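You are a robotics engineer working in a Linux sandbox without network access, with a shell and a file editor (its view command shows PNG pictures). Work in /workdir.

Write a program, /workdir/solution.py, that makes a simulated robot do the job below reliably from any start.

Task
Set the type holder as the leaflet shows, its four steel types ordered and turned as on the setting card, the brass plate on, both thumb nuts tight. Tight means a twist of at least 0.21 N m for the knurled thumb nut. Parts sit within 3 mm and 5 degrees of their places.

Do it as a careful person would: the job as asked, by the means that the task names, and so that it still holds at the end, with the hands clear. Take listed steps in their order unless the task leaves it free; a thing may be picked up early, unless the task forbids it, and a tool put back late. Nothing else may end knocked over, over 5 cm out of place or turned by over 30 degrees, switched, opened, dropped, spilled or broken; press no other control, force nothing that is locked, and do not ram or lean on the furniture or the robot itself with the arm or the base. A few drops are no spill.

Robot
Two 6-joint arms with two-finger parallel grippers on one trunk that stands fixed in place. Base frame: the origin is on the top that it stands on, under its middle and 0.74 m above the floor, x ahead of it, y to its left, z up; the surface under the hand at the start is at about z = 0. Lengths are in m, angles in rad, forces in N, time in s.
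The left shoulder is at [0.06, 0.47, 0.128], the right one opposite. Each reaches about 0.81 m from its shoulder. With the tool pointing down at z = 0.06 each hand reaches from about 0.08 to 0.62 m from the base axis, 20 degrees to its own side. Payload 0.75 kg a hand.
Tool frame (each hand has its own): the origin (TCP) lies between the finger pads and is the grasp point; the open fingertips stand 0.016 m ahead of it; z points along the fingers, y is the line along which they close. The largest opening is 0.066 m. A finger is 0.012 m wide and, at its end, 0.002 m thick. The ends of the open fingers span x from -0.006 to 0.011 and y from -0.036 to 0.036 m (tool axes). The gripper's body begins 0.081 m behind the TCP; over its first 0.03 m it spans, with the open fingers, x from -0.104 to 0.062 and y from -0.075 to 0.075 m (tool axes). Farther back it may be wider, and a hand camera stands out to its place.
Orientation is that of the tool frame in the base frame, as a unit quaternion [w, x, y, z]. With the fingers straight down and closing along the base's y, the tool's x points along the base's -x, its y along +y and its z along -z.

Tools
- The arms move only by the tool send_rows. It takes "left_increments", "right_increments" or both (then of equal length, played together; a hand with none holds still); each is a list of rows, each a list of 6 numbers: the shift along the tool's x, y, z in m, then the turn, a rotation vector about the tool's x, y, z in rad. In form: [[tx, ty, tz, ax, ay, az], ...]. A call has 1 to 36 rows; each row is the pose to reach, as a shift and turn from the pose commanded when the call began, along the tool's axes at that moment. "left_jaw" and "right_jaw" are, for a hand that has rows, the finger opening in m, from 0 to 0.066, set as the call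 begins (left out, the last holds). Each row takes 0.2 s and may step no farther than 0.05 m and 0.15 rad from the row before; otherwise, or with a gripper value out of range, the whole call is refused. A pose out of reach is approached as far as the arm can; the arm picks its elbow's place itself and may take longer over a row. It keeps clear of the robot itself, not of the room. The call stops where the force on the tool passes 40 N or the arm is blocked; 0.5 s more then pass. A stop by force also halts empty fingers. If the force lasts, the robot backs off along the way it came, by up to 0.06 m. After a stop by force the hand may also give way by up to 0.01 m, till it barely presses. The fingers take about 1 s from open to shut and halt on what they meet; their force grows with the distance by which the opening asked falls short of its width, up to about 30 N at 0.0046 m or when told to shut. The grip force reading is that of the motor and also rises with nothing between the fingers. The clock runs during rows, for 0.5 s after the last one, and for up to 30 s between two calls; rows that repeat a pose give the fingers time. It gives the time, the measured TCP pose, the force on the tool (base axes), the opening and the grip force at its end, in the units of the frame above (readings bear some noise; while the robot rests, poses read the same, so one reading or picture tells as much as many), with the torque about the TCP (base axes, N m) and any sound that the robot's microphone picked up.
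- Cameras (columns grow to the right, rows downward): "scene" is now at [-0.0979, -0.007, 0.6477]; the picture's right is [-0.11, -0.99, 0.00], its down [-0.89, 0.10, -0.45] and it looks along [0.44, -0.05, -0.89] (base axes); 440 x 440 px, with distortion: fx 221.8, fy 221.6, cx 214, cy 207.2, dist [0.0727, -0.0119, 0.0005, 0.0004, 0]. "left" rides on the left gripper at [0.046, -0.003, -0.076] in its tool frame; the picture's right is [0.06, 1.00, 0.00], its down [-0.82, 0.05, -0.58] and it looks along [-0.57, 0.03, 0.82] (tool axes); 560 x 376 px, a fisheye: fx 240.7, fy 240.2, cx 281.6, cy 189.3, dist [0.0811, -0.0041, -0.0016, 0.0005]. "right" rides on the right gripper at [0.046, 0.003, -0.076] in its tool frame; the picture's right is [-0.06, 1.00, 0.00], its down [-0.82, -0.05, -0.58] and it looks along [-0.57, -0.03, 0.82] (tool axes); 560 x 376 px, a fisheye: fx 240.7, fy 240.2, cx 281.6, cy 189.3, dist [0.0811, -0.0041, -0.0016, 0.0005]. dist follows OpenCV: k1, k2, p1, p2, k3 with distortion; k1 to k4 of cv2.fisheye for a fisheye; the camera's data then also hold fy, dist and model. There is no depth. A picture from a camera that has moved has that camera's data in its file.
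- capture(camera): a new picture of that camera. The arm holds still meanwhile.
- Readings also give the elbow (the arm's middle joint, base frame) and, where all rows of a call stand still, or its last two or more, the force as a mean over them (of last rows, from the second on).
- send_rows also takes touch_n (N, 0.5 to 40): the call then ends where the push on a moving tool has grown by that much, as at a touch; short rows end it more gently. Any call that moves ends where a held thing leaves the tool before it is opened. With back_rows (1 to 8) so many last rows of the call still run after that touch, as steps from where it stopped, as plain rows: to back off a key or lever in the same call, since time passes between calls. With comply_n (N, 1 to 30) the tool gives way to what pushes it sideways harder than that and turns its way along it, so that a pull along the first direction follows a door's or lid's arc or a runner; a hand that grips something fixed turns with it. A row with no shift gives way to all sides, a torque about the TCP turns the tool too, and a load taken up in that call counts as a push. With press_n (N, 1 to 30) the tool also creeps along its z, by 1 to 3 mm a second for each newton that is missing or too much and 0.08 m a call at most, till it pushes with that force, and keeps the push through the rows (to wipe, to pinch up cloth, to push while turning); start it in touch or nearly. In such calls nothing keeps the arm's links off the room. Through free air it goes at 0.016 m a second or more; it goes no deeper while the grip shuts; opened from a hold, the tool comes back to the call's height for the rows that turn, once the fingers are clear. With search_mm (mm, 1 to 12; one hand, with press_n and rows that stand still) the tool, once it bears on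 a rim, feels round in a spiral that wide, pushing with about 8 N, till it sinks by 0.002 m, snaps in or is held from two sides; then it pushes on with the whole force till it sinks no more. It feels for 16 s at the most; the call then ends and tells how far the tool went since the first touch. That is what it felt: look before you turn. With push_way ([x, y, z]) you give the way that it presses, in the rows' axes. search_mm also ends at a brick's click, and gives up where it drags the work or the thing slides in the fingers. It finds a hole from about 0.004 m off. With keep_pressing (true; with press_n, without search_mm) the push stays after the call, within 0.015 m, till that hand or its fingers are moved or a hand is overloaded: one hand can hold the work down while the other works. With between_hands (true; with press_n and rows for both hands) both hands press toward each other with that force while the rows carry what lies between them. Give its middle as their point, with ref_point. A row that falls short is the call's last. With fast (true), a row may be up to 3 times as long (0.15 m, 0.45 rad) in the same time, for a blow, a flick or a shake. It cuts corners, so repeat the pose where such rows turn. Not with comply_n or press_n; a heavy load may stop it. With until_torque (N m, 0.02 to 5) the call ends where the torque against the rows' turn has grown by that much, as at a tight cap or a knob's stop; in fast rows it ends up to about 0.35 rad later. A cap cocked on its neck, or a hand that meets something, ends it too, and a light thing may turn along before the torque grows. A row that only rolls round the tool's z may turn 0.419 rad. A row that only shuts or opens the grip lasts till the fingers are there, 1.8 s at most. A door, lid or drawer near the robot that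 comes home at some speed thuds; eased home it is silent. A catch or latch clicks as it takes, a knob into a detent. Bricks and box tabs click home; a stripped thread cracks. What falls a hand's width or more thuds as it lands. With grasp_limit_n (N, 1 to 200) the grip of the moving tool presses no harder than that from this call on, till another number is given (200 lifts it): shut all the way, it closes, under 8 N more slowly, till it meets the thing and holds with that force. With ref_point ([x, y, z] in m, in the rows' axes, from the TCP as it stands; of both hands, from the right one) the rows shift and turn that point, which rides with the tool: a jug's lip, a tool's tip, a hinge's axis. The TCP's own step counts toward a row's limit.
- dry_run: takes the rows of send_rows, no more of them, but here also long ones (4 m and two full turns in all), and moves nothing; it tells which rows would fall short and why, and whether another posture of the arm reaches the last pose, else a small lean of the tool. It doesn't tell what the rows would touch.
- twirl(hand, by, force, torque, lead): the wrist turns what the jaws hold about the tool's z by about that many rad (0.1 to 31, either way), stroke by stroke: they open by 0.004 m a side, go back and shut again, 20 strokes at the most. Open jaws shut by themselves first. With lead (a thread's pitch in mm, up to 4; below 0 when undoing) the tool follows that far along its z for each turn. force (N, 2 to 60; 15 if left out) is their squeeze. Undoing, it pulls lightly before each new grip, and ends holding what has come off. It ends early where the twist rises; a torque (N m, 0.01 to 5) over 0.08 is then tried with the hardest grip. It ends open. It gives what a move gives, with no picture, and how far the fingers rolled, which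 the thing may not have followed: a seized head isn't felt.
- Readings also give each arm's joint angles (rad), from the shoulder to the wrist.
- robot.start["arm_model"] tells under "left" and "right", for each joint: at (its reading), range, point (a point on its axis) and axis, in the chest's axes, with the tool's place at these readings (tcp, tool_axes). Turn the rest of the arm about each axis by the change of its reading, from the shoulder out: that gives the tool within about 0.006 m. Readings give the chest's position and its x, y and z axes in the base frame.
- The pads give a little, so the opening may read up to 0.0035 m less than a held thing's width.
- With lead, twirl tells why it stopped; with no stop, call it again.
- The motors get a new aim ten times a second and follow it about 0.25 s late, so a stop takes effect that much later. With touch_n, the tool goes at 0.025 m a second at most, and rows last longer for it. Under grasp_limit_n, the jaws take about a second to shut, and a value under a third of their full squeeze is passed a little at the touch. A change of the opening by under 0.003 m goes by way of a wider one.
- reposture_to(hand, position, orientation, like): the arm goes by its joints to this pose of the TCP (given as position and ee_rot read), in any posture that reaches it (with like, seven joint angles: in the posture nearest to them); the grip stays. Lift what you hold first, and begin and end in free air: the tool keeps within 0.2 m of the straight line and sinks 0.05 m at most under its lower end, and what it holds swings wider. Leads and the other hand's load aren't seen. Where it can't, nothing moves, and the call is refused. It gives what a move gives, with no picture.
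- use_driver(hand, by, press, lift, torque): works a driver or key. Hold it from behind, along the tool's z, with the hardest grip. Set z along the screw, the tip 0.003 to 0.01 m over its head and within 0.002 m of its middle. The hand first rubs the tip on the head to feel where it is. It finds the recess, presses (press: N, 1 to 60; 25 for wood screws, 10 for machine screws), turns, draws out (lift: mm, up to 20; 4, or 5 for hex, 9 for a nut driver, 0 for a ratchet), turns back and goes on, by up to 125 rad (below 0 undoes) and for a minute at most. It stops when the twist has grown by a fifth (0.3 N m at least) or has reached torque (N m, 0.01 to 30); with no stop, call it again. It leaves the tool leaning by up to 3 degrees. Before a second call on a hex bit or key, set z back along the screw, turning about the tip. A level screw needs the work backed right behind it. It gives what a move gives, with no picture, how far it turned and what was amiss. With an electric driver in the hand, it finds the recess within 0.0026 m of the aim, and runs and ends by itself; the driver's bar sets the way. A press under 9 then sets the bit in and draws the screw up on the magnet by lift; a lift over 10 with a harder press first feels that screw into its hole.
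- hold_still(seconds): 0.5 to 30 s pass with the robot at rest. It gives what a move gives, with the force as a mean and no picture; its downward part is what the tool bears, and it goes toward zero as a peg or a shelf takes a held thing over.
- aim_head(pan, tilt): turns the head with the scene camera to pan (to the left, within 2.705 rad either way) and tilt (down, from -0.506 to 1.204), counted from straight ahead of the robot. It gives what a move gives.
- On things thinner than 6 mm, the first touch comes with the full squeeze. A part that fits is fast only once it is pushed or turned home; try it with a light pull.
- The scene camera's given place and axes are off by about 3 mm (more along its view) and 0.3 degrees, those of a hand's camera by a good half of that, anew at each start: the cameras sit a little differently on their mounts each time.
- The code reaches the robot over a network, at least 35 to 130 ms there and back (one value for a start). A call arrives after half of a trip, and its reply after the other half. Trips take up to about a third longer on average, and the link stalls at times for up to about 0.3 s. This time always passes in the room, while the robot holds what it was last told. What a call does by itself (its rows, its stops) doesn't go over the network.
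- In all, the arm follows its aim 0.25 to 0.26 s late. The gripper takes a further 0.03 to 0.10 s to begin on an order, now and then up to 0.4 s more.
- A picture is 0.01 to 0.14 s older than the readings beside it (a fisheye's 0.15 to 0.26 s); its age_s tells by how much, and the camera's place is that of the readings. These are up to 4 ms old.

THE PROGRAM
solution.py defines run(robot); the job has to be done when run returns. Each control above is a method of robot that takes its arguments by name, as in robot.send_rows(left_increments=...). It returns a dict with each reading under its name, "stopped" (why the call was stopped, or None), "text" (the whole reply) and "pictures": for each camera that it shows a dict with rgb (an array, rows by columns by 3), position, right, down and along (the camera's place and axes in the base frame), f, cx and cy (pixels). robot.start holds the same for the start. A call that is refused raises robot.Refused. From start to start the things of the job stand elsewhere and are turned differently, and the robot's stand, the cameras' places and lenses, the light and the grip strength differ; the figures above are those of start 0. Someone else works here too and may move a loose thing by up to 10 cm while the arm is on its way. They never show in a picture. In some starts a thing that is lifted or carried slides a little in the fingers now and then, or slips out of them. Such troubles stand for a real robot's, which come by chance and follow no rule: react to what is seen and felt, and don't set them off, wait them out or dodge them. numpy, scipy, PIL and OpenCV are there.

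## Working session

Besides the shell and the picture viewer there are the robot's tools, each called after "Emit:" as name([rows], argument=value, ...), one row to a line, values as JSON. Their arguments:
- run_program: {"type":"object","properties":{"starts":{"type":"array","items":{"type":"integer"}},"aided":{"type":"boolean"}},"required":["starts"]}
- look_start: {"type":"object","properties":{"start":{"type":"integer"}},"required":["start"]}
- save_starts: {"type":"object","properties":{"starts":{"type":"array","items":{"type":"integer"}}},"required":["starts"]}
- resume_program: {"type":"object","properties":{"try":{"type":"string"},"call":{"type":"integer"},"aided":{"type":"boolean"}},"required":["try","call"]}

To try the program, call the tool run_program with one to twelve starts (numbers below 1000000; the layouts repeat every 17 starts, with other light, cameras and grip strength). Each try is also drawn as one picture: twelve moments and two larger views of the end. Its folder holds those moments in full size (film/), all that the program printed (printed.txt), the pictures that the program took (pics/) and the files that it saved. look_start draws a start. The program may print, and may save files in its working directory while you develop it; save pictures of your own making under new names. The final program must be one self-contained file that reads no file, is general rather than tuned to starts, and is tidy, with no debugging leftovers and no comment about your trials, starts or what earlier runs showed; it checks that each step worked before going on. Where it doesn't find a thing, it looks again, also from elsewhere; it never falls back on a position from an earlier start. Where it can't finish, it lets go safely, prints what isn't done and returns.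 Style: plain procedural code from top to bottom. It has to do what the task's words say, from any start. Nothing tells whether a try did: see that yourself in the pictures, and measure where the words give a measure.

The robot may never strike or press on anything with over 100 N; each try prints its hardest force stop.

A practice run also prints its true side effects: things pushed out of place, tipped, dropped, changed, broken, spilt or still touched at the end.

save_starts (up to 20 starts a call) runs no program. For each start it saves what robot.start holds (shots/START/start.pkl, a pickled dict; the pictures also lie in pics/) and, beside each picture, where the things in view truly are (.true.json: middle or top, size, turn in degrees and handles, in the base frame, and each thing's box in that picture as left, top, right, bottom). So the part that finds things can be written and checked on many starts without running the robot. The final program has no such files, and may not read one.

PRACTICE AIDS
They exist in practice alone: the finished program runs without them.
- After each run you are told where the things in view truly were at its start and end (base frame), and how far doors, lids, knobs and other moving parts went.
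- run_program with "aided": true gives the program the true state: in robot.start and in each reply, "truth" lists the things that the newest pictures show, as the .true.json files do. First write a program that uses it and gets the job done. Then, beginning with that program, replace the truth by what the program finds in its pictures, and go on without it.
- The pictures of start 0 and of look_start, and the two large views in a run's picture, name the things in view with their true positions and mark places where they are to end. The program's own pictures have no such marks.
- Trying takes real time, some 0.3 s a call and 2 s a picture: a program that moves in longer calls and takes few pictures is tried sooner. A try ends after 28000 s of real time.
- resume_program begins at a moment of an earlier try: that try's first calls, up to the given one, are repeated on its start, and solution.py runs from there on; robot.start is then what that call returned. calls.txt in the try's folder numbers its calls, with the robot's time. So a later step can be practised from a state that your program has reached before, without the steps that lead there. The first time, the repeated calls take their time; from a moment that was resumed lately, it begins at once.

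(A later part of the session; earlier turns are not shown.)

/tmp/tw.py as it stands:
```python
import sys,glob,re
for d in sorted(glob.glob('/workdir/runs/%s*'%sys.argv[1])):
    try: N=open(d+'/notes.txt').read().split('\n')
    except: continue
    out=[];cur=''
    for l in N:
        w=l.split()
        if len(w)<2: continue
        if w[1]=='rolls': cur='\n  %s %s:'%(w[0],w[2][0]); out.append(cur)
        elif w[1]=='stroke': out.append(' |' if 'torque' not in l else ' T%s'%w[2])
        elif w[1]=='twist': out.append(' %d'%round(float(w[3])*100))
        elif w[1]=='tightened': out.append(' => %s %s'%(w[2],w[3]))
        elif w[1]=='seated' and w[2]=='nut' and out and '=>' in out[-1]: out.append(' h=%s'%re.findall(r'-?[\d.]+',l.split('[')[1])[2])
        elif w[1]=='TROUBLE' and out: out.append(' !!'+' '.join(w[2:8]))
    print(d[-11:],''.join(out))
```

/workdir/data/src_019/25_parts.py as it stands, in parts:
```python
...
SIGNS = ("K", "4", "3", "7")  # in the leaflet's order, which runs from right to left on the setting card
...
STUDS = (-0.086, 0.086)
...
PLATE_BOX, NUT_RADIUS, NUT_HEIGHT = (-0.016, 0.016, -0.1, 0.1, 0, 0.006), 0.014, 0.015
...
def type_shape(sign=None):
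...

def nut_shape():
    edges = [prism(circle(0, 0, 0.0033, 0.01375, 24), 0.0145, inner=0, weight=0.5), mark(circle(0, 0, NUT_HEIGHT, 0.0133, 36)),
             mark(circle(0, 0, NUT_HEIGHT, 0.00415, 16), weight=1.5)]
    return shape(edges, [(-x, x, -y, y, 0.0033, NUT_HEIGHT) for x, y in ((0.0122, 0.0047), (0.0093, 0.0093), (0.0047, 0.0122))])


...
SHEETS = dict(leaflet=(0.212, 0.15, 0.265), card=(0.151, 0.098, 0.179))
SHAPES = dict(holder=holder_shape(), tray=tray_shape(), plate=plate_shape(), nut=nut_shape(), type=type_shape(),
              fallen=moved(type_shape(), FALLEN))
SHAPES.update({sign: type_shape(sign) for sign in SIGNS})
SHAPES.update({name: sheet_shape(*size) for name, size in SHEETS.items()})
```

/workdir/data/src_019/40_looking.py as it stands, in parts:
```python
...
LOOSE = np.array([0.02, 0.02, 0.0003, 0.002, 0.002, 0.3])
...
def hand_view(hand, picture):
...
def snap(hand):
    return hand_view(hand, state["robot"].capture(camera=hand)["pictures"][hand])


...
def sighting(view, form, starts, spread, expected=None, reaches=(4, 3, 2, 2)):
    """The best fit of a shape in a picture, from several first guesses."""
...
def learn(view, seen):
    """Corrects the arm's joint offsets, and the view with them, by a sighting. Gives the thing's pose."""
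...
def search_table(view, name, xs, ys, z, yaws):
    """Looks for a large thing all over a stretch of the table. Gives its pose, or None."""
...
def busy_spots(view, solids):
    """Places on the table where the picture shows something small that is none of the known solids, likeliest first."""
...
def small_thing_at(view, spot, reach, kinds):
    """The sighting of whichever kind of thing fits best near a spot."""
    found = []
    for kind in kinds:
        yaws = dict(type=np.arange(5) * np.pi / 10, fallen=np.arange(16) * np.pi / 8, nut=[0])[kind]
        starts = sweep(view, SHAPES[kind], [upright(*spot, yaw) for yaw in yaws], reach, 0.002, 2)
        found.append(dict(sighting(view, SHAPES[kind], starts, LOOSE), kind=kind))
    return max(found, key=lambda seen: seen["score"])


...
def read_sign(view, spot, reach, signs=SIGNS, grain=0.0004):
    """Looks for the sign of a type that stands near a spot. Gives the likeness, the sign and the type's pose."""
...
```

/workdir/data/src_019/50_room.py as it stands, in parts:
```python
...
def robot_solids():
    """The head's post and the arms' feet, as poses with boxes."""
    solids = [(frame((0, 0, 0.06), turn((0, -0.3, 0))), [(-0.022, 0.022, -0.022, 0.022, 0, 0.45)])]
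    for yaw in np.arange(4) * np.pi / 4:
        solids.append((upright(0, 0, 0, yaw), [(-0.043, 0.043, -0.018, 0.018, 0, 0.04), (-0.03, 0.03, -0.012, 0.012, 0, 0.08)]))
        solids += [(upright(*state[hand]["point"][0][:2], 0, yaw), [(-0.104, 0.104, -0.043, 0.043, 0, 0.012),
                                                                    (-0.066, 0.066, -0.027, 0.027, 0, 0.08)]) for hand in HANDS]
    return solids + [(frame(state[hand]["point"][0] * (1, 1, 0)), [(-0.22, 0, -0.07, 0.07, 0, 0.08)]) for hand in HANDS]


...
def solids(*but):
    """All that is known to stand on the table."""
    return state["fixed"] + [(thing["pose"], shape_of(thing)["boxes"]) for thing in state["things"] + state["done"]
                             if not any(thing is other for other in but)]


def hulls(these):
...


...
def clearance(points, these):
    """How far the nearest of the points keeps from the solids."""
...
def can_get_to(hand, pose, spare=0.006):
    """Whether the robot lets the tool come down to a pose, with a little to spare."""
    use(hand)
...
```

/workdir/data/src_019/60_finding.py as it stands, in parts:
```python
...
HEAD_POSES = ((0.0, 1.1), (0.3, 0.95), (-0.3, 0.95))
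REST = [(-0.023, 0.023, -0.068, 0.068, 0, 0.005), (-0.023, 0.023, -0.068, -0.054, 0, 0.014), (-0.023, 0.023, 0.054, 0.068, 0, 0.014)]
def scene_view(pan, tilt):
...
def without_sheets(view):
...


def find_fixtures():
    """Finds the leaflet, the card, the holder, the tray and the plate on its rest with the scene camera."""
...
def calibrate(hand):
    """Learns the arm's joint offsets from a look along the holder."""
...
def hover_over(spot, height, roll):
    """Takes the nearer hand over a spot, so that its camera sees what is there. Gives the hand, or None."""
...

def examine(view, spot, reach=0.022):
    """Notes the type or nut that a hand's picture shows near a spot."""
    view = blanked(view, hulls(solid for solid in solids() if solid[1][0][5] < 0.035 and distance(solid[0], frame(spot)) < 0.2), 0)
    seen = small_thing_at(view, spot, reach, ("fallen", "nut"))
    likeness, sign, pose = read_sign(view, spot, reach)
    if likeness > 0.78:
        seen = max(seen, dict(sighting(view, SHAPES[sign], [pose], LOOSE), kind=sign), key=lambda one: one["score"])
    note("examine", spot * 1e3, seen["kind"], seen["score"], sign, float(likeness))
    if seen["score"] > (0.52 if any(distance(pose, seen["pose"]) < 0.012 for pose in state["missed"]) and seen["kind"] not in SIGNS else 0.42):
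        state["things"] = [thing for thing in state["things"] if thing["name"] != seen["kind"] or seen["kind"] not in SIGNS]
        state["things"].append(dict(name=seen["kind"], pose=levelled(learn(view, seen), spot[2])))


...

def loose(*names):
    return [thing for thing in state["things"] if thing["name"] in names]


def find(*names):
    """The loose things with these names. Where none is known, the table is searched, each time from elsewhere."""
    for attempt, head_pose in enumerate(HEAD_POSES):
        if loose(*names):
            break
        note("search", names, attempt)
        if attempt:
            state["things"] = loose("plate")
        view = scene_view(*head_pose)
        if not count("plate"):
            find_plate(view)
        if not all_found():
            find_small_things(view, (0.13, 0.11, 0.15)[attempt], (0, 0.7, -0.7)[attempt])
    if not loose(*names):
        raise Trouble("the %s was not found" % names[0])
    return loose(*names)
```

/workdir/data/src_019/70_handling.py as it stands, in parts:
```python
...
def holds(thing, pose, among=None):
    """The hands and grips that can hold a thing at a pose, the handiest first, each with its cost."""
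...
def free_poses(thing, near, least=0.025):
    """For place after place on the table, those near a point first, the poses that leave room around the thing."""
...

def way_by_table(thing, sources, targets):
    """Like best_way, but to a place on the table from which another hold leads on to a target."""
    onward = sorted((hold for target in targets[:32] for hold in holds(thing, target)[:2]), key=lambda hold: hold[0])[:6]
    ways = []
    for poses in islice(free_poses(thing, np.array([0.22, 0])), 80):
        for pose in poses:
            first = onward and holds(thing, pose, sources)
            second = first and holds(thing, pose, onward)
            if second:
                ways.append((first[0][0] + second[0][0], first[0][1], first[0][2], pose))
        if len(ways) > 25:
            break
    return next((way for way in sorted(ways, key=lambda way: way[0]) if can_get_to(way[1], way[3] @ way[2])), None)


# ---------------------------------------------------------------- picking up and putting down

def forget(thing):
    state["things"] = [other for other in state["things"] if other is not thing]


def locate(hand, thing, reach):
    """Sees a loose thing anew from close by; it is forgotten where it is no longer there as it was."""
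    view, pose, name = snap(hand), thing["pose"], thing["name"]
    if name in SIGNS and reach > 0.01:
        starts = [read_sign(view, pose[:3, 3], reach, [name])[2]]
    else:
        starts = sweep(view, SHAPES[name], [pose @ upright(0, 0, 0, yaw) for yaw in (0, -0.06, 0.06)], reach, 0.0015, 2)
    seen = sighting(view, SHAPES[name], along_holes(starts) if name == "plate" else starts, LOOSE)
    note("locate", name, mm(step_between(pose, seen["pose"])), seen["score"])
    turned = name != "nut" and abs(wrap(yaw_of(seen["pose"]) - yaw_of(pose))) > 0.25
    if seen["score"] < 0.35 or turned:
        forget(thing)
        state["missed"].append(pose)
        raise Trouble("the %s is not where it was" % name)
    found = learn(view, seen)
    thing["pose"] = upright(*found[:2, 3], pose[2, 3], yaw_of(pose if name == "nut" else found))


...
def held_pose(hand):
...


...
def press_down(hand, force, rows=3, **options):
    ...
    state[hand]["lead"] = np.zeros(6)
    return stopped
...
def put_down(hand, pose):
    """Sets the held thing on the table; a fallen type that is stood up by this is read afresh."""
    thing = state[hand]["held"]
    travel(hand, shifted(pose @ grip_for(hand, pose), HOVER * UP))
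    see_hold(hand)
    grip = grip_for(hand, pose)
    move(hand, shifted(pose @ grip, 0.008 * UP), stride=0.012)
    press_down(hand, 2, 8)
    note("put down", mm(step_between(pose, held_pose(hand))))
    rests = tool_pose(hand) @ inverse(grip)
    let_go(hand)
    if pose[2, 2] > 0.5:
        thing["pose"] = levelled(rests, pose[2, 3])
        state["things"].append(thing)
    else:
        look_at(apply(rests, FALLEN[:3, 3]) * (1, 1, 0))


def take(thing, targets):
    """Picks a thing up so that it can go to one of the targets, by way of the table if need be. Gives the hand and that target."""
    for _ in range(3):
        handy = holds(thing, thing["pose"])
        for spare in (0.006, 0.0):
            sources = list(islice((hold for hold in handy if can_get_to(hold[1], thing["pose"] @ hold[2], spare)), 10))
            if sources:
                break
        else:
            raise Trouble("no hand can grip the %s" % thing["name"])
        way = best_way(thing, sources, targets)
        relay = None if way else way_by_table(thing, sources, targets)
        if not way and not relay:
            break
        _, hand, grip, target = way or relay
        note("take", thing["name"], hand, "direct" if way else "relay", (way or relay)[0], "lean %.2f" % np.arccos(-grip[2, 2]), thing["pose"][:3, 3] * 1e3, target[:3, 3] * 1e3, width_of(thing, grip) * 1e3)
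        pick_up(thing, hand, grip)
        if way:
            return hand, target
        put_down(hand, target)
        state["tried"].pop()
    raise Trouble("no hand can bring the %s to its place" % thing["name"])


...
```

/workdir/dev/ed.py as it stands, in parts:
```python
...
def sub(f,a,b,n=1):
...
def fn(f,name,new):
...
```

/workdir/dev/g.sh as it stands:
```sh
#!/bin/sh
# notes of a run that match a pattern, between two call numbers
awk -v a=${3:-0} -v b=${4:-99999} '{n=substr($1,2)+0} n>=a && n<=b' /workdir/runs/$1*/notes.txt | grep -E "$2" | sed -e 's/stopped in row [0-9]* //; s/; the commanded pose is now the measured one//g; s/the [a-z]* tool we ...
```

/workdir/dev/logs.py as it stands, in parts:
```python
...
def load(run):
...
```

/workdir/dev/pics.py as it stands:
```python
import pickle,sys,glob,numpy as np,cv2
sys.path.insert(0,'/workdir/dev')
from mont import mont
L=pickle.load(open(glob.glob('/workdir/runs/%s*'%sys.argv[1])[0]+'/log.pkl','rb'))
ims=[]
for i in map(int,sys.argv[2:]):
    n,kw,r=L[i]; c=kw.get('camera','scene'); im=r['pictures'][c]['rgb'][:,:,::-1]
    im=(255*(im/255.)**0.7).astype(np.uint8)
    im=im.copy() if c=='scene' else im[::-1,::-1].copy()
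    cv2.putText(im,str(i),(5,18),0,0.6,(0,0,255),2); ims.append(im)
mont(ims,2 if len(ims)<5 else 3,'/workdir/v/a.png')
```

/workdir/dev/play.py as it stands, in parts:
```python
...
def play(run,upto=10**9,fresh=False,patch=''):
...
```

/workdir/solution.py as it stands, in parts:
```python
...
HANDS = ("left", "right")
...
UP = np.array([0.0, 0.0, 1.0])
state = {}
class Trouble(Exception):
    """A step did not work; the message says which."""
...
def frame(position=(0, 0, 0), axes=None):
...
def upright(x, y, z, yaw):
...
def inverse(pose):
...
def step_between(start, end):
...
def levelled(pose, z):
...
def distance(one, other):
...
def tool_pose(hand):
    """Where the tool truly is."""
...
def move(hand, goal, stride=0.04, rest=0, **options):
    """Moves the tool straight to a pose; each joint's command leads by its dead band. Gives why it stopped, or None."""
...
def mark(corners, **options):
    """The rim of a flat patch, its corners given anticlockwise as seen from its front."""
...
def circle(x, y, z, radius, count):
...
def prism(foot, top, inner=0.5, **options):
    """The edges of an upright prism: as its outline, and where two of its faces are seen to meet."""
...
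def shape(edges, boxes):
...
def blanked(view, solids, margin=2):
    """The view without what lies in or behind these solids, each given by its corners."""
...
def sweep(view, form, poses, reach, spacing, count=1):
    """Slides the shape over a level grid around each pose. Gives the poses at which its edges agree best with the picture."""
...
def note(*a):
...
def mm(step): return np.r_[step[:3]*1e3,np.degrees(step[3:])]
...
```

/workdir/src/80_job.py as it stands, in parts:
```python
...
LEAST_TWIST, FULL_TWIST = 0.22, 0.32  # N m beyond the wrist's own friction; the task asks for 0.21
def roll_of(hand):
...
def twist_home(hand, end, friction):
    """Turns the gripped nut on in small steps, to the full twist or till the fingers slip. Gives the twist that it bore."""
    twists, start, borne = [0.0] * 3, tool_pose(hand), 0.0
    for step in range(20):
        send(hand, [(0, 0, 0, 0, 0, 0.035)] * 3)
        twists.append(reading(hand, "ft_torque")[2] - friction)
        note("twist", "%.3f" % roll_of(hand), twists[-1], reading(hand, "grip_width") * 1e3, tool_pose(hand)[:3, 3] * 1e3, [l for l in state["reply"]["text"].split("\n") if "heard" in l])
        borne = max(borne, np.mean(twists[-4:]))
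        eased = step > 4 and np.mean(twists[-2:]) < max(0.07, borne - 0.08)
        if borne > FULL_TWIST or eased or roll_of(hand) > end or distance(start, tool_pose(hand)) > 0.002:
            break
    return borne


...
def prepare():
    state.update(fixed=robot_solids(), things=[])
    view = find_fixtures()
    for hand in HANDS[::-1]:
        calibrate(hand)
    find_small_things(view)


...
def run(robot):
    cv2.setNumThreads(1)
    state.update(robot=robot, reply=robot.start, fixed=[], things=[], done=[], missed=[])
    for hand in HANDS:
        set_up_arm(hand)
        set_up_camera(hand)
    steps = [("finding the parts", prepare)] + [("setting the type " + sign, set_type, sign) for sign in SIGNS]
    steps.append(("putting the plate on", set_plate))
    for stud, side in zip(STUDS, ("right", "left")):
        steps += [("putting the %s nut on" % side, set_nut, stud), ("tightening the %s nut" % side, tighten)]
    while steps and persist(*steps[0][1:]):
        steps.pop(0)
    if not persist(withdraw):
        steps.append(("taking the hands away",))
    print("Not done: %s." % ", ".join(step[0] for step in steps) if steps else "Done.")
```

```bash
cd /workdir; cat > /tmp/e2.py <<'E'
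exec(open('/workdir/dev/ed.py').read())
fn('25_parts.py','nut_shape','''
def nut_shape(hole, **options):
    edges = [prism(circle(0, 0, 0.0033, 0.01375, 24), 0.0145, inner=0, weight=0.5), mark(circle(0, 0, NUT_HEIGHT, 0.0133, 36)),
             mark(circle(0, 0, NUT_HEIGHT, hole, 16), **options)]
    return shape(edges, [(-x, x, -y, y, 0.0033, NUT_HEIGHT) for x, y in ((0.0122, 0.0047), (0.0093, 0.0093), (0.0047, 0.0122))])
''')
sub('25_parts.py','nut=nut_shape(), type=type_shape(),\n              fallen','nut=nut_shape(0.00415, weight=1.5),\n              type=type_shape(), fallen')
sub('25_parts.py','''for name, size in SHEETS.items()})
''','''for name, size in SHEETS.items()})
FROM_AFAR = dict(SHAPES, nut=nut_shape(0.0033, side=-1, weight=2.5))  # the nut's dark bore shows better than its chamfer
''')
sub('40_looking.py','''sweep(view, SHAPES[kind], [upright(*spot''','''sweep(view, FROM_AFAR[kind], [upright(*spot''')
sub('40_looking.py','''sighting(view, SHAPES[kind], starts, LOOSE)''','''sighting(view, FROM_AFAR[kind], starts, LOOSE)''')
sub('50_room.py','(-0.22, 0, -0.07, 0.07, 0, 0.08)','(-0.22, 0, -0.09, 0.09, 0, 0.04), (-0.22, 0, -0.07, 0.07, 0, 0.08)')
sub('50_room.py','''    return solids + [(frame(state[hand]["point"][0] * (1, 1, 0)), [(-0.22, 0, -0.09, 0.09, 0, 0.04), (-0.22, 0, -0.07, 0.07, 0, 0.08)]) for hand in HANDS]''',
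'''    mount = [(-0.22, 0, -0.09, 0.09, 0, 0.02), (-0.22, 0, -0.07, 0.07, 0, 0.08)]
    return solids + [(frame(state[hand]["point"][0] * (1, 1, 0)), mount) for hand in HANDS]''')
s=open('/workdir/src/60_finding.py').read()
s=s[:s.index('def examine(')]+'''def loose(*names):
    return [thing for thing in state["things"] if thing["name"] in names]


def forget(thing):
    state["things"] = [other for other in state["things"] if other is not thing]


def lacking(name):
    """How many types, nuts or plates are not accounted for."""
    names, number = dict(fallen=(SIGNS + ("fallen",), len(SIGNS)), nut=(("nut",), len(STUDS)), plate=(("plate",), 1))[name]
    return number - sum(thing["name"] in names for thing in state["things"] + state["done"])


def small_things_lack():
    return lacking("fallen") > 0 or lacking("nut") > 0


def enter(name, pose, score):
    """Notes a loose thing; where that makes one too many, the least certain is dropped."""
    state["things"] = [thing for thing in state["things"] if thing["name"] != name or name not in SIGNS]
    state["things"].append(dict(name=name, pose=pose, score=score))
    for kind in ("fallen", "nut"):
        if lacking(kind) < 0 and loose(kind):
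            forget(min(loose(kind), key=lambda thing: thing["score"]))


def examine(view, spot, reach=0.022):
    """The sighting of the type or nut that a hand's picture shows near a spot."""
    view = blanked(view, hulls(solid for solid in solids() if solid[1][0][5] < 0.035 and distance(solid[0], frame(spot)) < 0.25), 0)
    seen = small_thing_at(view, spot, reach, ("fallen", "nut"))
    likeness, sign, pose = read_sign(view, spot, reach)
    if likeness > 0.78:
        seen = max(seen, dict(sighting(view, SHAPES[sign], [pose], LOOSE), kind=sign), key=lambda one: one["score"])
    note("examine", spot * 1e3, seen["kind"], seen["score"], sign, float(likeness))
    return seen


def look_at(spot, height=0.13, roll=0.0):
    """Looks closely at a spot and notes the thing there. A doubtful sight has to be borne out from another side."""
    sights = []
    for more in (0, 1.2, -1.2):
        hand = hover_over(spot, height, roll + more)
        if not hand:
            return
        view = snap(hand)
        seen = examine(view, spot)
        support = [other["score"] for other in sights if other["kind"] == seen["kind"] and distance(other["pose"], seen["pose"]) < 0.008]
        if seen["score"] > (0.45 if seen["kind"] in SIGNS else 0.54) or seen["score"] + max(support, default=0) > 0.88:
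            return enter(seen["kind"], levelled(learn(view, seen), spot[2]), seen["score"])
        sights.append(seen)
        best = max(sights, key=lambda one: one["score"])
        if best["score"] < 0.34:
            return
        spot = np.r_[best["pose"][:2, 3], spot[2]]


def find_small_things(view, checked, height=0.13, roll=0.0):
    """Looks closely at each likely spot in a picture that is not yet checked, until all types and nuts are known."""
    clear = blanked(view, hulls(solids()), 0)
    spots = [spot for spot in busy_spots(view, hulls(solids())) if "hand" not in view or distance(frame(spot), view["camera"]) < 0.36]
    for seen in [small_thing_at(clear, spot, 0.024, ("type", "fallen", "nut")) for spot in spots[:12]]:
        spot = seen["pose"][:3, 3] * (1, 1, 0)
        new = all(np.linalg.norm(spot - other) > 0.012 for other in checked) and clearance([spot + 0.01 * UP], solids()) > 0.004
        note("spot", spot * 1e3, seen["kind"], seen["score"], new)
        if small_things_lack() and seen["score"] > 0.4 and new:
            checked.append(spot)
            look_at(spot, height, roll)


def survey(checked):
    """Looks over the table with the hands' cameras, around the holder first."""
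    places = [np.array([x, y, 0]) for x in (0.08, 0.22, 0.36) for y in np.arange(-0.3, 0.43, 0.144)]
    for place in sorted(places, key=lambda place: distance(frame(place), state["holder"])):
        hand = small_things_lack() and hover_over(place, 0.2, 0.0)
        if hand:
            note("survey", place * 1e3)
            find_small_things(snap(hand), checked)


def find_plate(view):
    """Looks for the plate on its rest or on the table."""
    pose = search_table(without_sheets(view), "plate", (-0.05, 0.5), (-0.5, 0.4), 0.007, np.arange(-1.5, 1.6, 0.2))
    if pose is not None:
        on_rest = clearance([pose[:3, 3] * (1, 1, 0)], [(levelled(state["plate"], 0), REST)]) < 0.003
        state["things"].append(dict(name="plate", pose=levelled(pose, REST[1][5] * on_rest)))


def missing():
    return sum(max(0, lacking(name)) for name in ("fallen", "nut", "plate"))


def search():
    """Looks for whatever is missing, each time from elsewhere."""
    for attempt, head_pose in enumerate(HEAD_POSES):
        if not missing():
            break
        note("search", missing(), attempt)
        view, checked = scene_view(*head_pose), []
        if lacking("plate"):
            find_plate(view)
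        if small_things_lack():
            find_small_things(view, checked, (0.13, 0.11, 0.15)[attempt], (0, 0.7, -0.7)[attempt])
        if not attempt:
            survey(checked)
    state["unfound"] = missing()


def find(*names):
    """The loose things with these names. Whatever has gone missing is looked for first, as it may lie in the way."""
    if missing() > state["unfound"] or not loose(*names):
        search()
    if not loose(*names):
        state["things"] = loose("plate")
        raise Trouble("the %s was not found" % names[0])
    return loose(*names)


'''
open('/workdir/src/60_finding.py','w').write(s)
fn('70_handling.py','forget','')
sub('70_handling.py','''        state["missed"].append(pose)
''','')
sub('80_job.py','done=[], missed=[])','done=[], unfound=0)')
sub('80_job.py','''    view = find_fixtures()
    for hand in HANDS[::-1]:
        calibrate(hand)
    find_small_things(view)
''','''    view = find_fixtures()
    for hand in HANDS[::-1]:
        calibrate(hand)
    find_small_things(view, [])
''')
fn('70_handling.py','way_by_table','''
def way_by_table(thing, sources, targets):
    """Like best_way, but to a place on the table from which another hold leads on to a target."""
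    onward = sorted((hold + (target,) for target in targets[:32] for hold in holds(thing, target)[:3]), key=lambda way: way[0])
    onward = list(islice((way[:3] for way in onward if can_get_to(way[1], way[3] @ way[2])), 6))
    ways = []
    for poses in islice(free_poses(thing, np.array([0.22, 0])), 80):
        for pose in poses:
            first = onward and holds(thing, pose, sources)
            second = first and holds(thing, pose, onward)
            if second:
                ways.append((first[0][0] + second[0][0], first[0], second[0], pose))
        if len(ways) > 25:
            break
    for cost, first, second, pose in sorted(ways, key=lambda way: way[0]):
        if all(can_get_to(hand, pose @ grip) for _, hand, grip in (second, first)):
            return cost, first[1], first[2], pose
    return None
''')
sub('70_handling.py','''    press_down(hand, 2, 8)
    note("put down", mm(step_between(pose, held_pose(hand))))
    rests = tool_pose(hand) @ inverse(grip)
''','''    press_down(hand, 2, 8)
    if (tool_pose(hand) @ inverse(grip))[2, 3] > pose[2, 3] + 0.003:
        move(hand, pose @ grip, stride=0.003, rest=1)
    note("put down", mm(step_between(pose, held_pose(hand))))
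    rests = tool_pose(hand) @ inverse(grip)
    if rests[2, 3] > pose[2, 3] + 0.008:
        raise Trouble("something lies where the %s is to be put down" % thing["name"])
''')
sub('70_handling.py','''        else:
            raise Trouble("no hand can grip the %s" % thing["name"])''','''        else:
            forget(thing)
            raise Trouble("no hand can grip the %s" % thing["name"])''')
sub('80_job.py','''        borne = max(borne, np.mean(twists[-4:]))
        eased = step > 4 and np.mean(twists[-2:]) < max(0.07, borne - 0.08)
        if borne > FULL_TWIST or eased or roll_of(hand) > end or distance(start, tool_pose(hand)) > 0.002:''','''        borne = max(borne, np.mean(twists[-3:]))
        free, past_peak = step > 4 and borne < 0.09, borne > LEAST_TWIST and np.mean(twists[-2:]) < borne - 0.08
        if borne > FULL_TWIST or free or past_peak or roll_of(hand) > end or distance(start, tool_pose(hand)) > 0.0025:''')
sub('80_job.py','twists, start, borne = [0.0] * 3,','twists, start, borne = [0.0, 0.0],')
E
python3 /tmp/e2.py; ./build.sh dev; grep -n "all_found\|count(" solution.py
cat > /tmp/t3.py <<'E'
exec(open('/workdir/dev/play.py').read())
play('019_start57',49)
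st=state
for f in ('25_parts','40_looking','60_finding'): exec(open('/workdir/src/%s.py'%f).read())
import time
for i in (49,):
    view=hand_view('right',L[i][2]['pictures']['right']); t=time.time()
    clear = blanked(view, hulls(solids()), 0)
    spots=[spot for spot in busy_spots(view, hulls(solids())) if distance(frame(spot), view["camera"]) < 0.36]
    for sp in spots[:12]:
        s=small_thing_at(clear, sp, 0.024, ("type", "fallen", "nut")); print(sp,s['kind'],s['pose'][:2,3],round(s['score'],2))
    print(time.time()-t)
E
python3 /tmp/t3.py
```

```text
1575:    for hand in sorted(HANDS, key=lambda hand: 10 * used.count(hand) + 20 * distance(tool_pose(hand), frame(centre)) - min(len(room[hand]), 24)):
end
[ 0.3 -0.2  0. ] nut [ 0.3 -0.2] 0.75
[ 0.4 -0.2  0. ] nut [ 0.4 -0.2] 0.57
[ 0.4 -0.2  0. ] nut [ 0.4 -0.2] 0.57
[ 0.3 -0.2  0. ] nut [ 0.3 -0.2] 0.29
[0.2 0.  0. ] fallen [0.2 0. ] 0.1
[ 0.5 -0.2  0. ] nut [ 0.5 -0.2] 0.2
[ 0.5 -0.1  0. ] fallen [ 0.5 -0.1] 0.44
[ 0.5 -0.   0. ] fallen [ 0.5 -0.1] 0.12
[ 0.2 -0.   0. ] fallen [ 0.2 -0. ] 0.17
[ 0.4 -0.2  0. ] fallen [ 0.4 -0.1] 0.23
[ 0.5 -0.4  0. ] fallen [ 0.5 -0.4] 0.18
4.037435293197632
```

Emit:
run_program(starts=[57,100,101,102,103,104,105,106,107,108,109,110])

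```text
start 57: the program ran to its end; ended at 1062 s after 697 calls; force stops 0; side effects: none; picture: runs/021_start57/film.png
truly, at the start (base frame, m): steel type middle [0.205, 0.236, 0.021], turned 130.0 degrees; steel type middle [0.188, 0.02, 0.021], turned 79.0 degrees; steel type middle [0.465, 0.154, 0.021], turned 68.0 degrees; steel type middle [0.1, -0.001, 0.021], turned 83.0 degrees; brass retaining plate middle [0.263, -0.29, 0.017], turned -90.0 degrees; knurled thumb nut middle [0.371, -0.231, 0.008], turned 62.0 degrees; knurled thumb nut middle [0.316, -0.175, 0.008], turned -150.0 degrees; type holder leaflet middle [0.583, -0.274, 0.133], turned -90.0 degrees; setting card middle [0.64, 0.193, 0.089], turned -91.0 degrees
truly, at the end (base frame, m): steel type middle [0.298, -0.069, 0.045], turned -90.0 degrees; steel type middle [0.298, -0.043, 0.045], turned -90.0 degrees; steel type middle [0.298, -0.017, 0.045], turned -90.0 degrees; steel type middle [0.298, 0.009, 0.045], turned -90.0 degrees; brass retaining plate middle [0.298, -0.029, 0.053], turned -90.0 degrees; knurled thumb nut middle [0.298, 0.055, 0.064], turned 98.0 degrees; knurled thumb nut middle [0.298, -0.115, 0.064], turned 134.0 degrees
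Trouble: the 4 has slipped out of the fingers.
Trouble: the plate has slipped out of the fingers.
Done.

start 100: the program ran to its end; ended at 866 s after 542 calls; force stops 0; side effects: none; picture: runs/021_start100/film.png
truly, at the start (base frame, m): steel type middle [0.31, 0.477, 0.021], turned -45.0 degrees; steel type middle [0.305, 0.246, 0.021], turned -110.0 degrees; steel type middle [0.095, 0.122, 0.021], turned -29.0 degrees; steel type middle [0.266, 0.099, 0.021], turned -173.0 degrees; brass retaining plate middle [0.163, -0.14, 0.017], turned -90.0 degrees; knurled thumb nut middle [0.326, 0.148, 0.008], turned 82.0 degrees; knurled thumb nut middle [0.296, -0.089, 0.008], turned 109.0 degrees; setting card middle [0.485, 0.307, 0.089], turned -97.0 degrees; type holder leaflet middle [0.474, -0.077, 0.133], turned -90.0 degrees
truly, at the end (base frame, m): steel type middle [0.198, 0.081, 0.045], turned -90.0 degrees; steel type middle [0.198, 0.107, 0.045], turned -90.0 degrees; steel type middle [0.198, 0.133, 0.045], turned -90.0 degrees; steel type middle [0.198, 0.159, 0.045], turned -90.0 degrees; brass retaining plate middle [0.198, 0.12, 0.053], turned -90.0 degrees; knurled thumb nut middle [0.198, 0.205, 0.064], turned 45.0 degrees; knurled thumb nut middle [0.198, 0.035, 0.064], turned 109.0 degrees; setting card middle [0.485, 0.307, 0.089], turned -97.0 degrees
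Done.

start 101: the program ran to its end; ended at 1066 s after 651 calls; force stops 0; side effects: none; picture: runs/021_start101/film.png
truly, at the start (base frame, m): steel type middle [0.318, 0.118, 0.021], turned -121.0 degrees; steel type middle [0.299, 0.013, 0.021], turned -134.0 degrees; steel type middle [0.347, 0.048, 0.021], turned 73.0 degrees; steel type middle [0.362, 0.155, 0.021], turned -84.0 degrees; brass retaining plate middle [0.163, -0.24, 0.017], turned -90.0 degrees; knurled thumb nut middle [0.282, -0.132, 0.008], turned -13.0 degrees; knurled thumb nut middle [0.051, -0.164, 0.008], turned 169.0 degrees; type holder leaflet middle [0.471, -0.275, 0.133], turned -97.0 degrees; setting card middle [0.52, 0.197, 0.089], turned -75.0 degrees
truly, at the end (base frame, m): steel type middle [0.198, -0.019, 0.045], turned -90.0 degrees; steel type middle [0.198, 0.007, 0.045], turned -90.0 degrees; steel type middle [0.198, 0.033, 0.045], turned -90.0 degrees; steel type middle [0.198, 0.059, 0.045], turned -90.0 degrees; brass retaining plate middle [0.199, 0.021, 0.053], turned -90.0 degrees; knurled thumb nut middle [0.198, -0.065, 0.064], turned -9.0 degrees; knurled thumb nut middle [0.198, 0.105, 0.064], turned 15.0 degrees; type holder leaflet middle [0.471, -0.275, 0.133], turned -97.0 degrees
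Trouble: the 4 does not go in.
Done.

start 102: the program ran to its end; ended at 987 s after 604 calls; force stops 0; side effects: none; picture: runs/021_start102/film.png
truly, at the start (base frame, m): steel type middle [0.134, -0.033, 0.021], turned -50.0 degrees; steel type middle [0.126, 0.262, 0.021], turned 37.0 degrees; steel type middle [0.141, 0.088, 0.021], turned 11.0 degrees; steel type middle [0.176, 0.005, 0.021], turned 179.0 degrees; brass retaining plate middle [0.213, -0.29, 0.017], turned -90.0 degrees; knurled thumb nut middle [0.302, -0.286, 0.008], turned 73.0 degrees; knurled thumb nut middle [0.333, -0.058, 0.008], turned -88.0 degrees; type holder leaflet middle [0.511, -0.22, 0.133], turned -85.0 degrees; setting card middle [0.522, 0.2, 0.089], turned -73.0 degrees
truly, at the end (base frame, m): steel type middle [0.248, -0.069, 0.045], turned -90.0 degrees; steel type middle [0.248, -0.043, 0.045], turned -90.0 degrees; steel type middle [0.248, -0.017, 0.045], turned -90.0 degrees; steel type middle [0.248, 0.009, 0.045], turned -90.0 degrees; brass retaining plate middle [0.248, -0.03, 0.053], turned -90.0 degrees; knurled thumb nut middle [0.248, 0.055, 0.064], turned 103.0 degrees; knurled thumb nut middle [0.248, -0.115, 0.064], turned -117.0 degrees; type holder leaflet middle [0.511, -0.22, 0.133], turned -85.0 degrees
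Trouble: the plate has slipped out of the fingers.
Trouble: turning the nut was stopped (stopped in row 14 (right hand): the held thing left the tool; the commanded pose is now the measured one).
Done.

start 103: the program ran to its end; ended at 1019 s after 651 calls; force stops 0; side effects: none; picture: runs/021_start103/film.png
truly, at the start (base frame, m): steel type middle [0.153, 0.047, 0.021], turned 79.0 degrees; steel type middle [0.338, 0.211, 0.021], turned 65.0 degrees; steel type middle [0.285, 0.131, 0.021], turned 165.0 degrees; steel type middle [0.335, 0.096, 0.021], turned -69.0 degrees; brass retaining plate middle [0.212, -0.29, 0.017], turned -91.0 degrees; knurled thumb nut middle [0.336, -0.046, 0.008], turned 18.0 degrees; knurled thumb nut middle [0.29, -0.38, 0.008], turned -18.0 degrees; type holder leaflet middle [0.54, -0.273, 0.133], turned -83.0 degrees; setting card middle [0.468, 0.126, 0.089], turned -97.0 degrees
truly, at the end (base frame, m): steel type middle [0.248, -0.069, 0.045], turned -90.0 degrees; steel type middle [0.248, -0.043, 0.045], turned -90.0 degrees; steel type middle [0.248, -0.017, 0.045], turned -90.0 degrees; steel type middle [0.248, 0.009, 0.045], turned -90.0 degrees; brass retaining plate middle [0.248, -0.029, 0.053], turned -90.0 degrees; knurled thumb nut middle [0.248, -0.115, 0.064], turned -40.0 degrees; knurled thumb nut middle [0.248, 0.055, 0.064], turned 75.0 degrees; type holder leaflet middle [0.54, -0.273, 0.133], turned -83.0 degrees
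Trouble: the K has slipped out of the fingers.
Trouble: the nut has slipped out of the fingers.
Trouble: the fingers did not close on the nut.
Done.

start 104: the program ran to its end; ended at 1097 s after 661 calls; force stops 0; side effects: none; picture: runs/021_start104/film.png
truly, at the start (base frame, m): steel type middle [0.157, 0.091, 0.021], turned -68.0 degrees; steel type middle [0.348, 0.159, 0.021], turned -179.0 degrees; steel type middle [0.085, 0.223, 0.021], turned 44.0 degrees; steel type middle [0.274, 0.516, 0.021], turned 60.0 degrees; brass retaining plate middle [0.213, -0.14, 0.017], turned -90.0 degrees; knurled thumb nut middle [0.131, -0.14, 0.008], turned -102.0 degrees; knurled thumb nut middle [0.273, -0.186, 0.008], turned -81.0 degrees; type holder leaflet middle [0.462, -0.129, 0.133], turned -99.0 degrees; setting card middle [0.538, 0.3, 0.089], turned -91.0 degrees
truly, at the end (base frame, m): steel type middle [0.248, 0.081, 0.045], turned -90.0 degrees; steel type middle [0.248, 0.107, 0.045], turned -90.0 degrees; steel type middle [0.248, 0.133, 0.045], turned -90.0 degrees; steel type middle [0.248, 0.159, 0.045], turned -90.0 degrees; brass retaining plate middle [0.247, 0.12, 0.053], turned -90.0 degrees; knurled thumb nut middle [0.248, 0.035, 0.064], turned -133.0 degrees; knurled thumb nut middle [0.248, 0.205, 0.064], turned -48.0 degrees; setting card middle [0.538, 0.3, 0.089], turned -91.0 degrees
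Trouble: the fingers did not close on the nut.
Done.

start 105: the program ran to its end; ended at 1073 s after 664 calls; force stops 0; side effects: none; picture: runs/021_start105/film.png
truly, at the start (base frame, m): steel type middle [0.339, 0.423, 0.021], turned -147.0 degrees; steel type middle [0.127, 0.008, 0.021], turned -97.0 degrees; steel type middle [0.345, 0.314, 0.021], turned 132.0 degrees; steel type middle [0.299, 0.225, 0.021], turned -5.0 degrees; brass retaining plate middle [0.163, -0.19, 0.017], turned -90.0 degrees; knurled thumb nut middle [0.37, 0.128, 0.008], turned -130.0 degrees; knurled thumb nut middle [0.085, -0.233, 0.008], turned 109.0 degrees; type holder leaflet middle [0.46, -0.129, 0.133], turned -86.0 degrees; setting card middle [0.491, 0.354, 0.089], turned -109.0 degrees
truly, at the end (base frame, m): steel type middle [0.198, 0.031, 0.045], turned -90.0 degrees; steel type middle [0.198, 0.057, 0.045], turned -90.0 degrees; steel type middle [0.198, 0.083, 0.045], turned -90.0 degrees; steel type middle [0.198, 0.109, 0.045], turned -90.0 degrees; brass retaining plate middle [0.197, 0.069, 0.053], turned -90.0 degrees; knurled thumb nut middle [0.198, -0.015, 0.064], turned -66.0 degrees; knurled thumb nut middle [0.198, 0.155, 0.064], turned 48.0 degrees; setting card middle [0.491, 0.354, 0.089], turned -109.0 degrees
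Trouble: turning the nut was stopped (stopped in row 9 (left hand): the held thing left the tool; the commanded pose is now the measured one).
Done.

start 106: the program ran to its end; ended at 998 s after 626 calls; force stops 0; side effects: none; picture: runs/021_start106/film.png
truly, at the start (base frame, m): steel type middle [0.375, 0.341, 0.021], turned -168.0 degrees; steel type middle [0.408, 0.425, 0.021], turned 59.0 degrees; steel type middle [0.219, 0.036, 0.021], turned 43.0 degrees; steel type middle [0.143, 0.196, 0.021], turned 68.0 degrees; brass retaining plate middle [0.263, -0.19, 0.017], turned -90.0 degrees; knurled thumb nut middle [0.385, -0.082, 0.008], turned 67.0 degrees; knurled thumb nut middle [0.339, -0.22, 0.008], turned 41.0 degrees; type holder leaflet middle [0.573, -0.188, 0.133], turned -96.0 degrees; setting card middle [0.571, 0.345, 0.089], turned -77.0 degrees
truly, at the end (base frame, m): steel type middle [0.298, 0.031, 0.045], turned -90.0 degrees; steel type middle [0.298, 0.057, 0.045], turned -90.0 degrees; steel type middle [0.298, 0.083, 0.045], turned -90.0 degrees; steel type middle [0.298, 0.109, 0.045], turned -90.0 degrees; brass retaining plate middle [0.298, 0.069, 0.053], turned -90.0 degrees; knurled thumb nut middle [0.298, -0.015, 0.064], turned 43.0 degrees; knurled thumb nut middle [0.298, 0.155, 0.064], turned 70.0 degrees; setting card middle [0.571, 0.345, 0.089], turned -77.0 degrees
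Done.

start 107: the program ran to its end; ended at 1457 s after 964 calls; force stops 1, the hardest at 47 N; side effects: none; picture: runs/021_start107/film.png
truly, at the start (base frame, m): steel type middle [0.224, -0.028, 0.021], turned 68.0 degrees; steel type middle [0.191, -0.11, 0.021], turned 168.0 degrees; steel type middle [0.228, -0.091, 0.021], turned -114.0 degrees; steel type middle [0.219, 0.087, 0.021], turned -123.0 degrees; brass retaining plate middle [0.063, -0.29, 0.017], turned -90.0 degrees; knurled thumb nut middle [-0.059, -0.275, 0.008], turned 164.0 degrees; knurled thumb nut middle [0.162, -0.368, 0.008], turned 128.0 degrees; type holder leaflet middle [0.387, -0.341, 0.133], turned -97.0 degrees; setting card middle [0.351, 0.145, 0.089], turned -82.0 degrees
truly, at the end (base frame, m): steel type middle [0.098, -0.069, 0.045], turned -90.0 degrees; steel type middle [0.098, -0.043, 0.045], turned -90.0 degrees; steel type middle [0.098, -0.017, 0.045], turned -90.0 degrees; steel type middle [0.098, 0.009, 0.045], turned -90.0 degrees; brass retaining plate middle [0.098, -0.031, 0.053], turned -90.0 degrees; knurled thumb nut middle [0.098, -0.115, 0.064], turned 102.0 degrees; knurled thumb nut middle [0.098, 0.055, 0.064], turned 108.0 degrees; type holder leaflet middle [0.387, -0.341, 0.133], turned -97.0 degrees; setting card middle [0.351, 0.145, 0.089], turned -82.0 degrees
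Trouble: the right arm was stopped on its way (stopped in row 11 (right hand): the held thing left the tool; the commanded pose is now the measured one).
Trouble: the nut does not sit in its place.
Trouble: the nut is not where it was.
Trouble: the nut was not found.
Trouble: the left arm was stopped on its way (stopped in row 10 (left hand): the force on the tool passed its limit at 47 N (the readings are from after the stop); the commanded pose is now the measured one).
Trouble: the nut was not found.
Trouble: the nut was not found.
Trouble: the nut was not found.
Not done: putting the left nut on, tightening the left nut.

start 108: the program ran to its end; ended at 935 s after 588 calls; force stops 0; side effects: none; picture: runs/021_start108/film.png
truly, at the start (base frame, m): steel type middle [0.205, 0.236, 0.021], turned 130.0 degrees; steel type middle [0.188, 0.02, 0.021], turned 79.0 degrees; steel type middle [0.465, 0.155, 0.021], turned 68.0 degrees; steel type middle [0.1, -0.001, 0.021], turned 83.0 degrees; brass retaining plate middle [0.263, -0.29, 0.017], turned -90.0 degrees; knurled thumb nut middle [0.371, -0.231, 0.008], turned 62.0 degrees; knurled thumb nut middle [0.316, -0.175, 0.008], turned -150.0 degrees; type holder leaflet middle [0.583, -0.274, 0.133], turned -90.0 degrees; setting card middle [0.64, 0.193, 0.089], turned -91.0 degrees
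truly, at the end (base frame, m): steel type middle [0.298, -0.069, 0.045], turned -90.0 degrees; steel type middle [0.298, -0.043, 0.045], turned -90.0 degrees; steel type middle [0.298, -0.017, 0.045], turned -90.0 degrees; steel type middle [0.298, 0.009, 0.045], turned -90.0 degrees; brass retaining plate middle [0.298, -0.029, 0.053], turned -90.0 degrees; knurled thumb nut middle [0.298, 0.055, 0.064], turned 95.0 degrees; knurled thumb nut middle [0.298, -0.115, 0.064], turned 151.0 degrees
Done.

start 109: the program ran to its end; ended at 925 s after 590 calls; force stops 0; side effects: none; picture: runs/021_start109/film.png
truly, at the start (base frame, m): steel type middle [0.409, 0.195, 0.021], turned 87.0 degrees; steel type middle [0.38, -0.013, 0.021], turned 76.0 degrees; steel type middle [0.292, 0.331, 0.021], turned 59.0 degrees; steel type middle [0.371, 0.102, 0.021], turned -16.0 degrees; brass retaining plate middle [0.26, -0.289, 0.017], turned -87.0 degrees; knurled thumb nut middle [0.223, -0.112, 0.008], turned 15.0 degrees; knurled thumb nut middle [0.424, -0.193, 0.008], turned 55.0 degrees; setting card middle [0.569, 0.258, 0.089], turned -94.0 degrees; type holder leaflet middle [0.581, -0.29, 0.133], turned -84.0 degrees
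truly, at the end (base frame, m): steel type middle [0.298, -0.069, 0.045], turned -90.0 degrees; steel type middle [0.298, -0.043, 0.045], turned -90.0 degrees; steel type middle [0.298, -0.017, 0.045], turned -90.0 degrees; steel type middle [0.298, 0.009, 0.045], turned -90.0 degrees; brass retaining plate middle [0.297, -0.031, 0.053], turned -90.0 degrees; knurled thumb nut middle [0.298, -0.115, 0.064], turned 14.0 degrees; knurled thumb nut middle [0.298, 0.055, 0.064], turned 54.0 degrees; type holder leaflet middle [0.581, -0.29, 0.133], turned -84.0 degrees
Trouble: the plate has slipped out of the fingers.
Done.

start 110: the program ran to its end; ended at 1058 s after 673 calls; force stops 1, the hardest at 42 N; side effects: none; picture: runs/021_start110/film.png
truly, at the start (base frame, m): steel type middle [0.171, 0.266, 0.021], turned 135.0 degrees; steel type middle [0.216, 0.2, 0.021], turned -110.0 degrees; steel type middle [0.209, -0.045, 0.021], turned 161.0 degrees; steel type middle [0.138, 0.346, 0.009], turned -106.0 degrees; brass retaining plate middle [0.064, -0.24, 0.017], turned -89.0 degrees; knurled thumb nut middle [0.179, 0.15, 0.008], turned 49.0 degrees; knurled thumb nut middle [0.242, -0.158, 0.008], turned 16.0 degrees; setting card middle [0.357, 0.254, 0.089], turned -99.0 degrees; type holder leaflet middle [0.43, -0.166, 0.133], turned -92.0 degrees
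truly, at the end (base frame, m): steel type middle [0.098, -0.019, 0.045], turned -90.0 degrees; steel type middle [0.098, 0.007, 0.045], turned -90.0 degrees; steel type middle [0.098, 0.033, 0.045], turned -90.0 degrees; steel type middle [0.098, 0.059, 0.045], turned -90.0 degrees; brass retaining plate middle [0.098, 0.021, 0.053], turned -90.0 degrees; knurled thumb nut middle [0.098, 0.105, 0.064], turned -14.0 degrees; knurled thumb nut middle [0.098, -0.065, 0.064], turned 17.0 degrees; setting card middle [0.357, 0.254, 0.089], turned -99.0 degrees; type holder leaflet middle [0.43, -0.166, 0.133], turned -92.0 degrees
Done.
```

```bash
cd /workdir; python3 /tmp/tw.py 021 | cut -c1-260; dev/g.sh 021_start107 'take|put down|TROUBLE|examine|search|press|seen after|seated|locate nut' 440 760 150
```

```text
21_start100 
  #303 r: | | | | | | | T-1.72 14 15 17 26 24 28 28 29 28 37 33 T-2.64 10 7 3 -1 20 19 35 39 35 => True 38.76 h=-0.6
  #447 l: | | | | | | | T-1.98 11 15 14 12 15 19 26 25 30 20 39 34 39 T-2.62 19 30 41 40 => True 38.12 h=-1.6
21_start101 
  #401 r: | | | | | | | T-1.72 14 18 13 26 26 27 24 32 37 30 T-2.61 13 17 20 19 24 23 11 30 13 13 12 => True 38.82 h=-1.
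  #557 l: | | | | | | | T-1.86 19 22 23 25 20 29 36 29 24 31 31 27 T-2.62 29 26 22 20 14 => True 38.17 h=-2.
21_start102 
  #334 r: | | | | | | | T-2.24 9 14 14 13 18 15 20 20 27 25 28 28 30 30 32 27 -2 T-2.63 17 14 10 11 4 9 12 24 31 36 34 => True 38.12 h=-1.9
  #491 r: | | | | | | | | !!turning the nut was stopped (stopped
  #565 l: T-1.86 16 15 16 17 21 29 30 30 28 23 24 20 19 T-2.74 31 39 39 => True 38.60 h=-2.4
21_start103 
  #345 r: | | | | | | | T-2.51 13 14 12 14 17 21 23 21 27 23 23 24 19 20 15 T-2.71 30 23 23 20 19 14 T-2.69 19 32 24 28 19 18 => True 38.20 h=-0.6 !!the nut has slipped out of
  #539 r: | | | | !!the fingers did not close on
  #586 l: | | | T-1.86 14 20 21 23 29 28 21 27 18 24 24 23 17 T-2.64 26 24 23 23 27 3 => True 38.71 h=-0.5
21_start104 
  #361 r: | | !!the fingers did not close on
  #394 l: | | | | | T-1.54 6 14 12 11 20 21 26 27 26 30 38 32 T-2.21 31 34 28 29 26 21 19 => True 39.54 h=3.2
  #562 l: | | | | | | | T-1.21 9 22 13 21 19 28 30 32 31 32 31 22 28 26 21 T-2.49 25 31 18 35 30 21 20 => True 39.45 h=1.3
21_start105 
  #311 l: | | | | | | | T-2.56 12 9 7 9 8 4 T-2.18 20 25 20 24 30 26 23 20 20 17 19 T-2.62 9 17 15 12 -5 -5 -1 -1 => True 39.03 h=4.1
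  #515 l: | | | | | | | T-2.60 15 12 20 15 20 26 21 25 20 19 19 18 12 T-2.75 21 20 4 8 8 12 18 T-2.77 20 3 6 -2 8 7 15 | !!turning the nut was stopped (stopped
  #631 l: T-2.76 14 12 11 14 10 7 6 7 6 1 11 16 19 29 32 23 23 23 19 => True 38.50 h=1.5
21_start106 
  #312 r: | | | | | | | T-1.23 11 18 18 19 23 27 27 30 30 28 31 23 26 19 18 T-2.56 19 27 36 31 27 28 28 18 => True 39.24 h=-2.8
  #501 l: | | | | | | | T-1.94 5 4 3 -1 -3 6 T-1.51 18 20 24 22 30 24 24 26 24 24 24 T-2.61 7 1 -3 -6 -11 9 T-2.34 25 27 24 22 22 16 7 T-2.38 16 20 20 26 34 23 22 14 => True 39.32 h=-1.
21_start107 
  #315 r: | | | | | | | T-2.43 18 16 22 27 20 20 27 -8 T-2.73 23 21 10 6 8 15 11 T-2.71 26 34 33 34 => True 38.60 h=0.3 !!the right arm was stopped on !!the nut does not sit in !!the nut is not where it !!the nut was not found !!the left arm was stopped on !!t
21_start108 
  #314 r: | | | | | | | T-2.24 14 16 19 17 23 22 26 29 30 32 36 T-2.45 22 31 34 33 => True 38.36 h=-1.3
  #492 l: | | | | | | | T-2.05 11 14 24 24 27 32 32 23 24 23 18 T-2.46 17 23 24 25 26 26 21 -4 => True 38.43 h=-0.8
21_start109 
  #346 r: | | | | | | | T-1.43 11 13 14 18 14 24 26 27 29 24 27 31 29 29 26 25 12 T-2.64 28 31 33 25 28 28 30 28 => True 38.75 h=-3.
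  #492 l: | | | | | | | T-2.06 14 7 14 13 20 23 30 26 28 29 29 36 31 26 26 13 T-2.63 23 24 21 17 18 16 9 => True 38.10 h=1.2
21_start110 
  #403 r: | | | | | | | | | | | T0.62 13 17 12 18 20 24 26 30 30 34 35 T-0.61 32 30 24 20 14 => True 37.81 h=0.2
  #572 l: | | | | | | | T-2.39 11 10 15 18 26 21 26 24 28 30 30 30 32 30 21 24 T-2.56 13 31 31 30 30 32 30 29 11 => True 38.26 h=3.
021_start57 
  #423 r: | | | | | | | T-1.93 14 15 15 25 23 24 27 31 27 26 24 11 T-2.67 17 21 27 31 34 39 => True 38.51 h=-1.1
  #607 l: | | | | | | | T-1.69 19 20 18 21 28 25 29 31 33 32 T-2.50 26 29 42 33 => True 38.69 h=-0.2
#444 locate nut [-3.2 -7.2 0. 0. -0. -5.1] 0.54
#449 locate nut [-0.6 0.5 1. 0.2 -0.2 -6.2] 0.54
#457 TROUBLE the right arm was stopped on its way ((right hand): the held thing left the tool)
#458 search 1 0
#465 examine [164.5 -249.1 -0. ] nut 0.64 7 0.72
#476 take nut right direct 0.08 lean 0.00 [161.5 -250. -0. ] [97.2 52.8 62. ] 28.00
#480 locate nut [0.4 0.8 -3.7 -0.8 0.4 -2.7] 0.58
#485 locate nut [-0.7 0.8 -0.7 -0.1 0.1 -5.5] 0.64
#505 seen after [-0.8 -0.5 2.1 -0.3 -0.1 -0.3]
#508 seated nut [0.1 0.1 5.5 -0.1 0. -0. ] 0.39
#508 TROUBLE the nut does not sit in its place
#522 take nut left direct 0.03 lean 0.00 [97.2 52.8 67.5] [97.2 52.8 62. ] 28.00
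#526 locate nut [-1.1 1.9 -0.7 0.1 0.1 1.8] 0.44
#530 locate nut [-0.7 1.8 0.2 -0. -0. 0. ] 0.30
#530 TROUBLE the nut is not where it was
#531 search 1 0
#545 examine [319. -147.5 -0. ] fallen 0.37 7 0.65
#549 examine [333.4 -162.7 -0. ] nut 0.42 7 0.76
#556 examine [327.2 -165.3 -0. ] fallen 0.36 3 0.65
#589 examine [304.6 -0.6 -0. ] nut 0.37 7 0.65
#595 examine [303.5 14.8 -0. ] fallen 0.33 7 0.70
#599 examine [303.5 14.8 -0. ] nut 0.28 7 0.66
#603 examine [302.8 11.8 -0. ] nut 0.33 4 0.73
#633 examine [241.6 267.6 -0. ] fallen 0.26 3 0.70
#647 search 1 1
#652 search 1 2
#655 TROUBLE the nut was not found
#655 search 1 0
#660 TROUBLE the left arm was stopped on its way ((left hand): the force on the tool passed its limit at 47 N (the readings are from after the stop))
#660 search 1 0
#667 examine [41.2 41.5 -0. ] nut 0.24 7 0.70
#683 examine [304.4 -2.2 0. ] fallen 0.41 4 0.67
#687 examine [317.4 -3.1 0. ] fallen 0.33 4 0.70
#692 examine [317.4 -3.1 0. ] nut 0.32 7 0.67
#756 search 1 1
```

```bash
cd /workdir; python3 dev/calls.py 021_start107 652 664 e; grep -n "passed its limit" runs/021_start110/calls.txt | cut -c1-200; python3 - <<'E'
import pickle
L=pickle.load(open('/workdir/runs/021_start110/log.pkl','rb'))
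print([i for i,(n,k,r) in enumerate(L) if r and 'passed its' in (r.get('stopped') or '')])
E
python3 dev/pics.py 021_start107 508 526 530 549 589 683
```

```text
652 capture {'camera': 'scene'}
653 aim_head {'pan': -0.3, 'tilt': 0.95}
654 hold_still {'seconds': 0.5}
655 capture {'camera': 'scene'}
656 aim_head {'pan': 0.0, 'tilt': 1.1}
657 hold_still {'seconds': 0.5}
658 capture {'camera': 'scene'}
660 l 11 t918 [433, 540, 188] q [-0.19, 0.08, 1.61, 0.01, 1.46, 0.02] el [143, 486, 424] F [-3, -1, 4] w50.4 in row 10 (left hand): the force on the tool passed its limit at 47 
662 l 10 t921 [217, 463, 296] q [0.04, -0.66, 1.91, 0.0, 1.85, 0.09] el [-77, 477, 405] F [3, 1, 3] w50.4  
663 capture {'camera': 'scene'}
[238]
```

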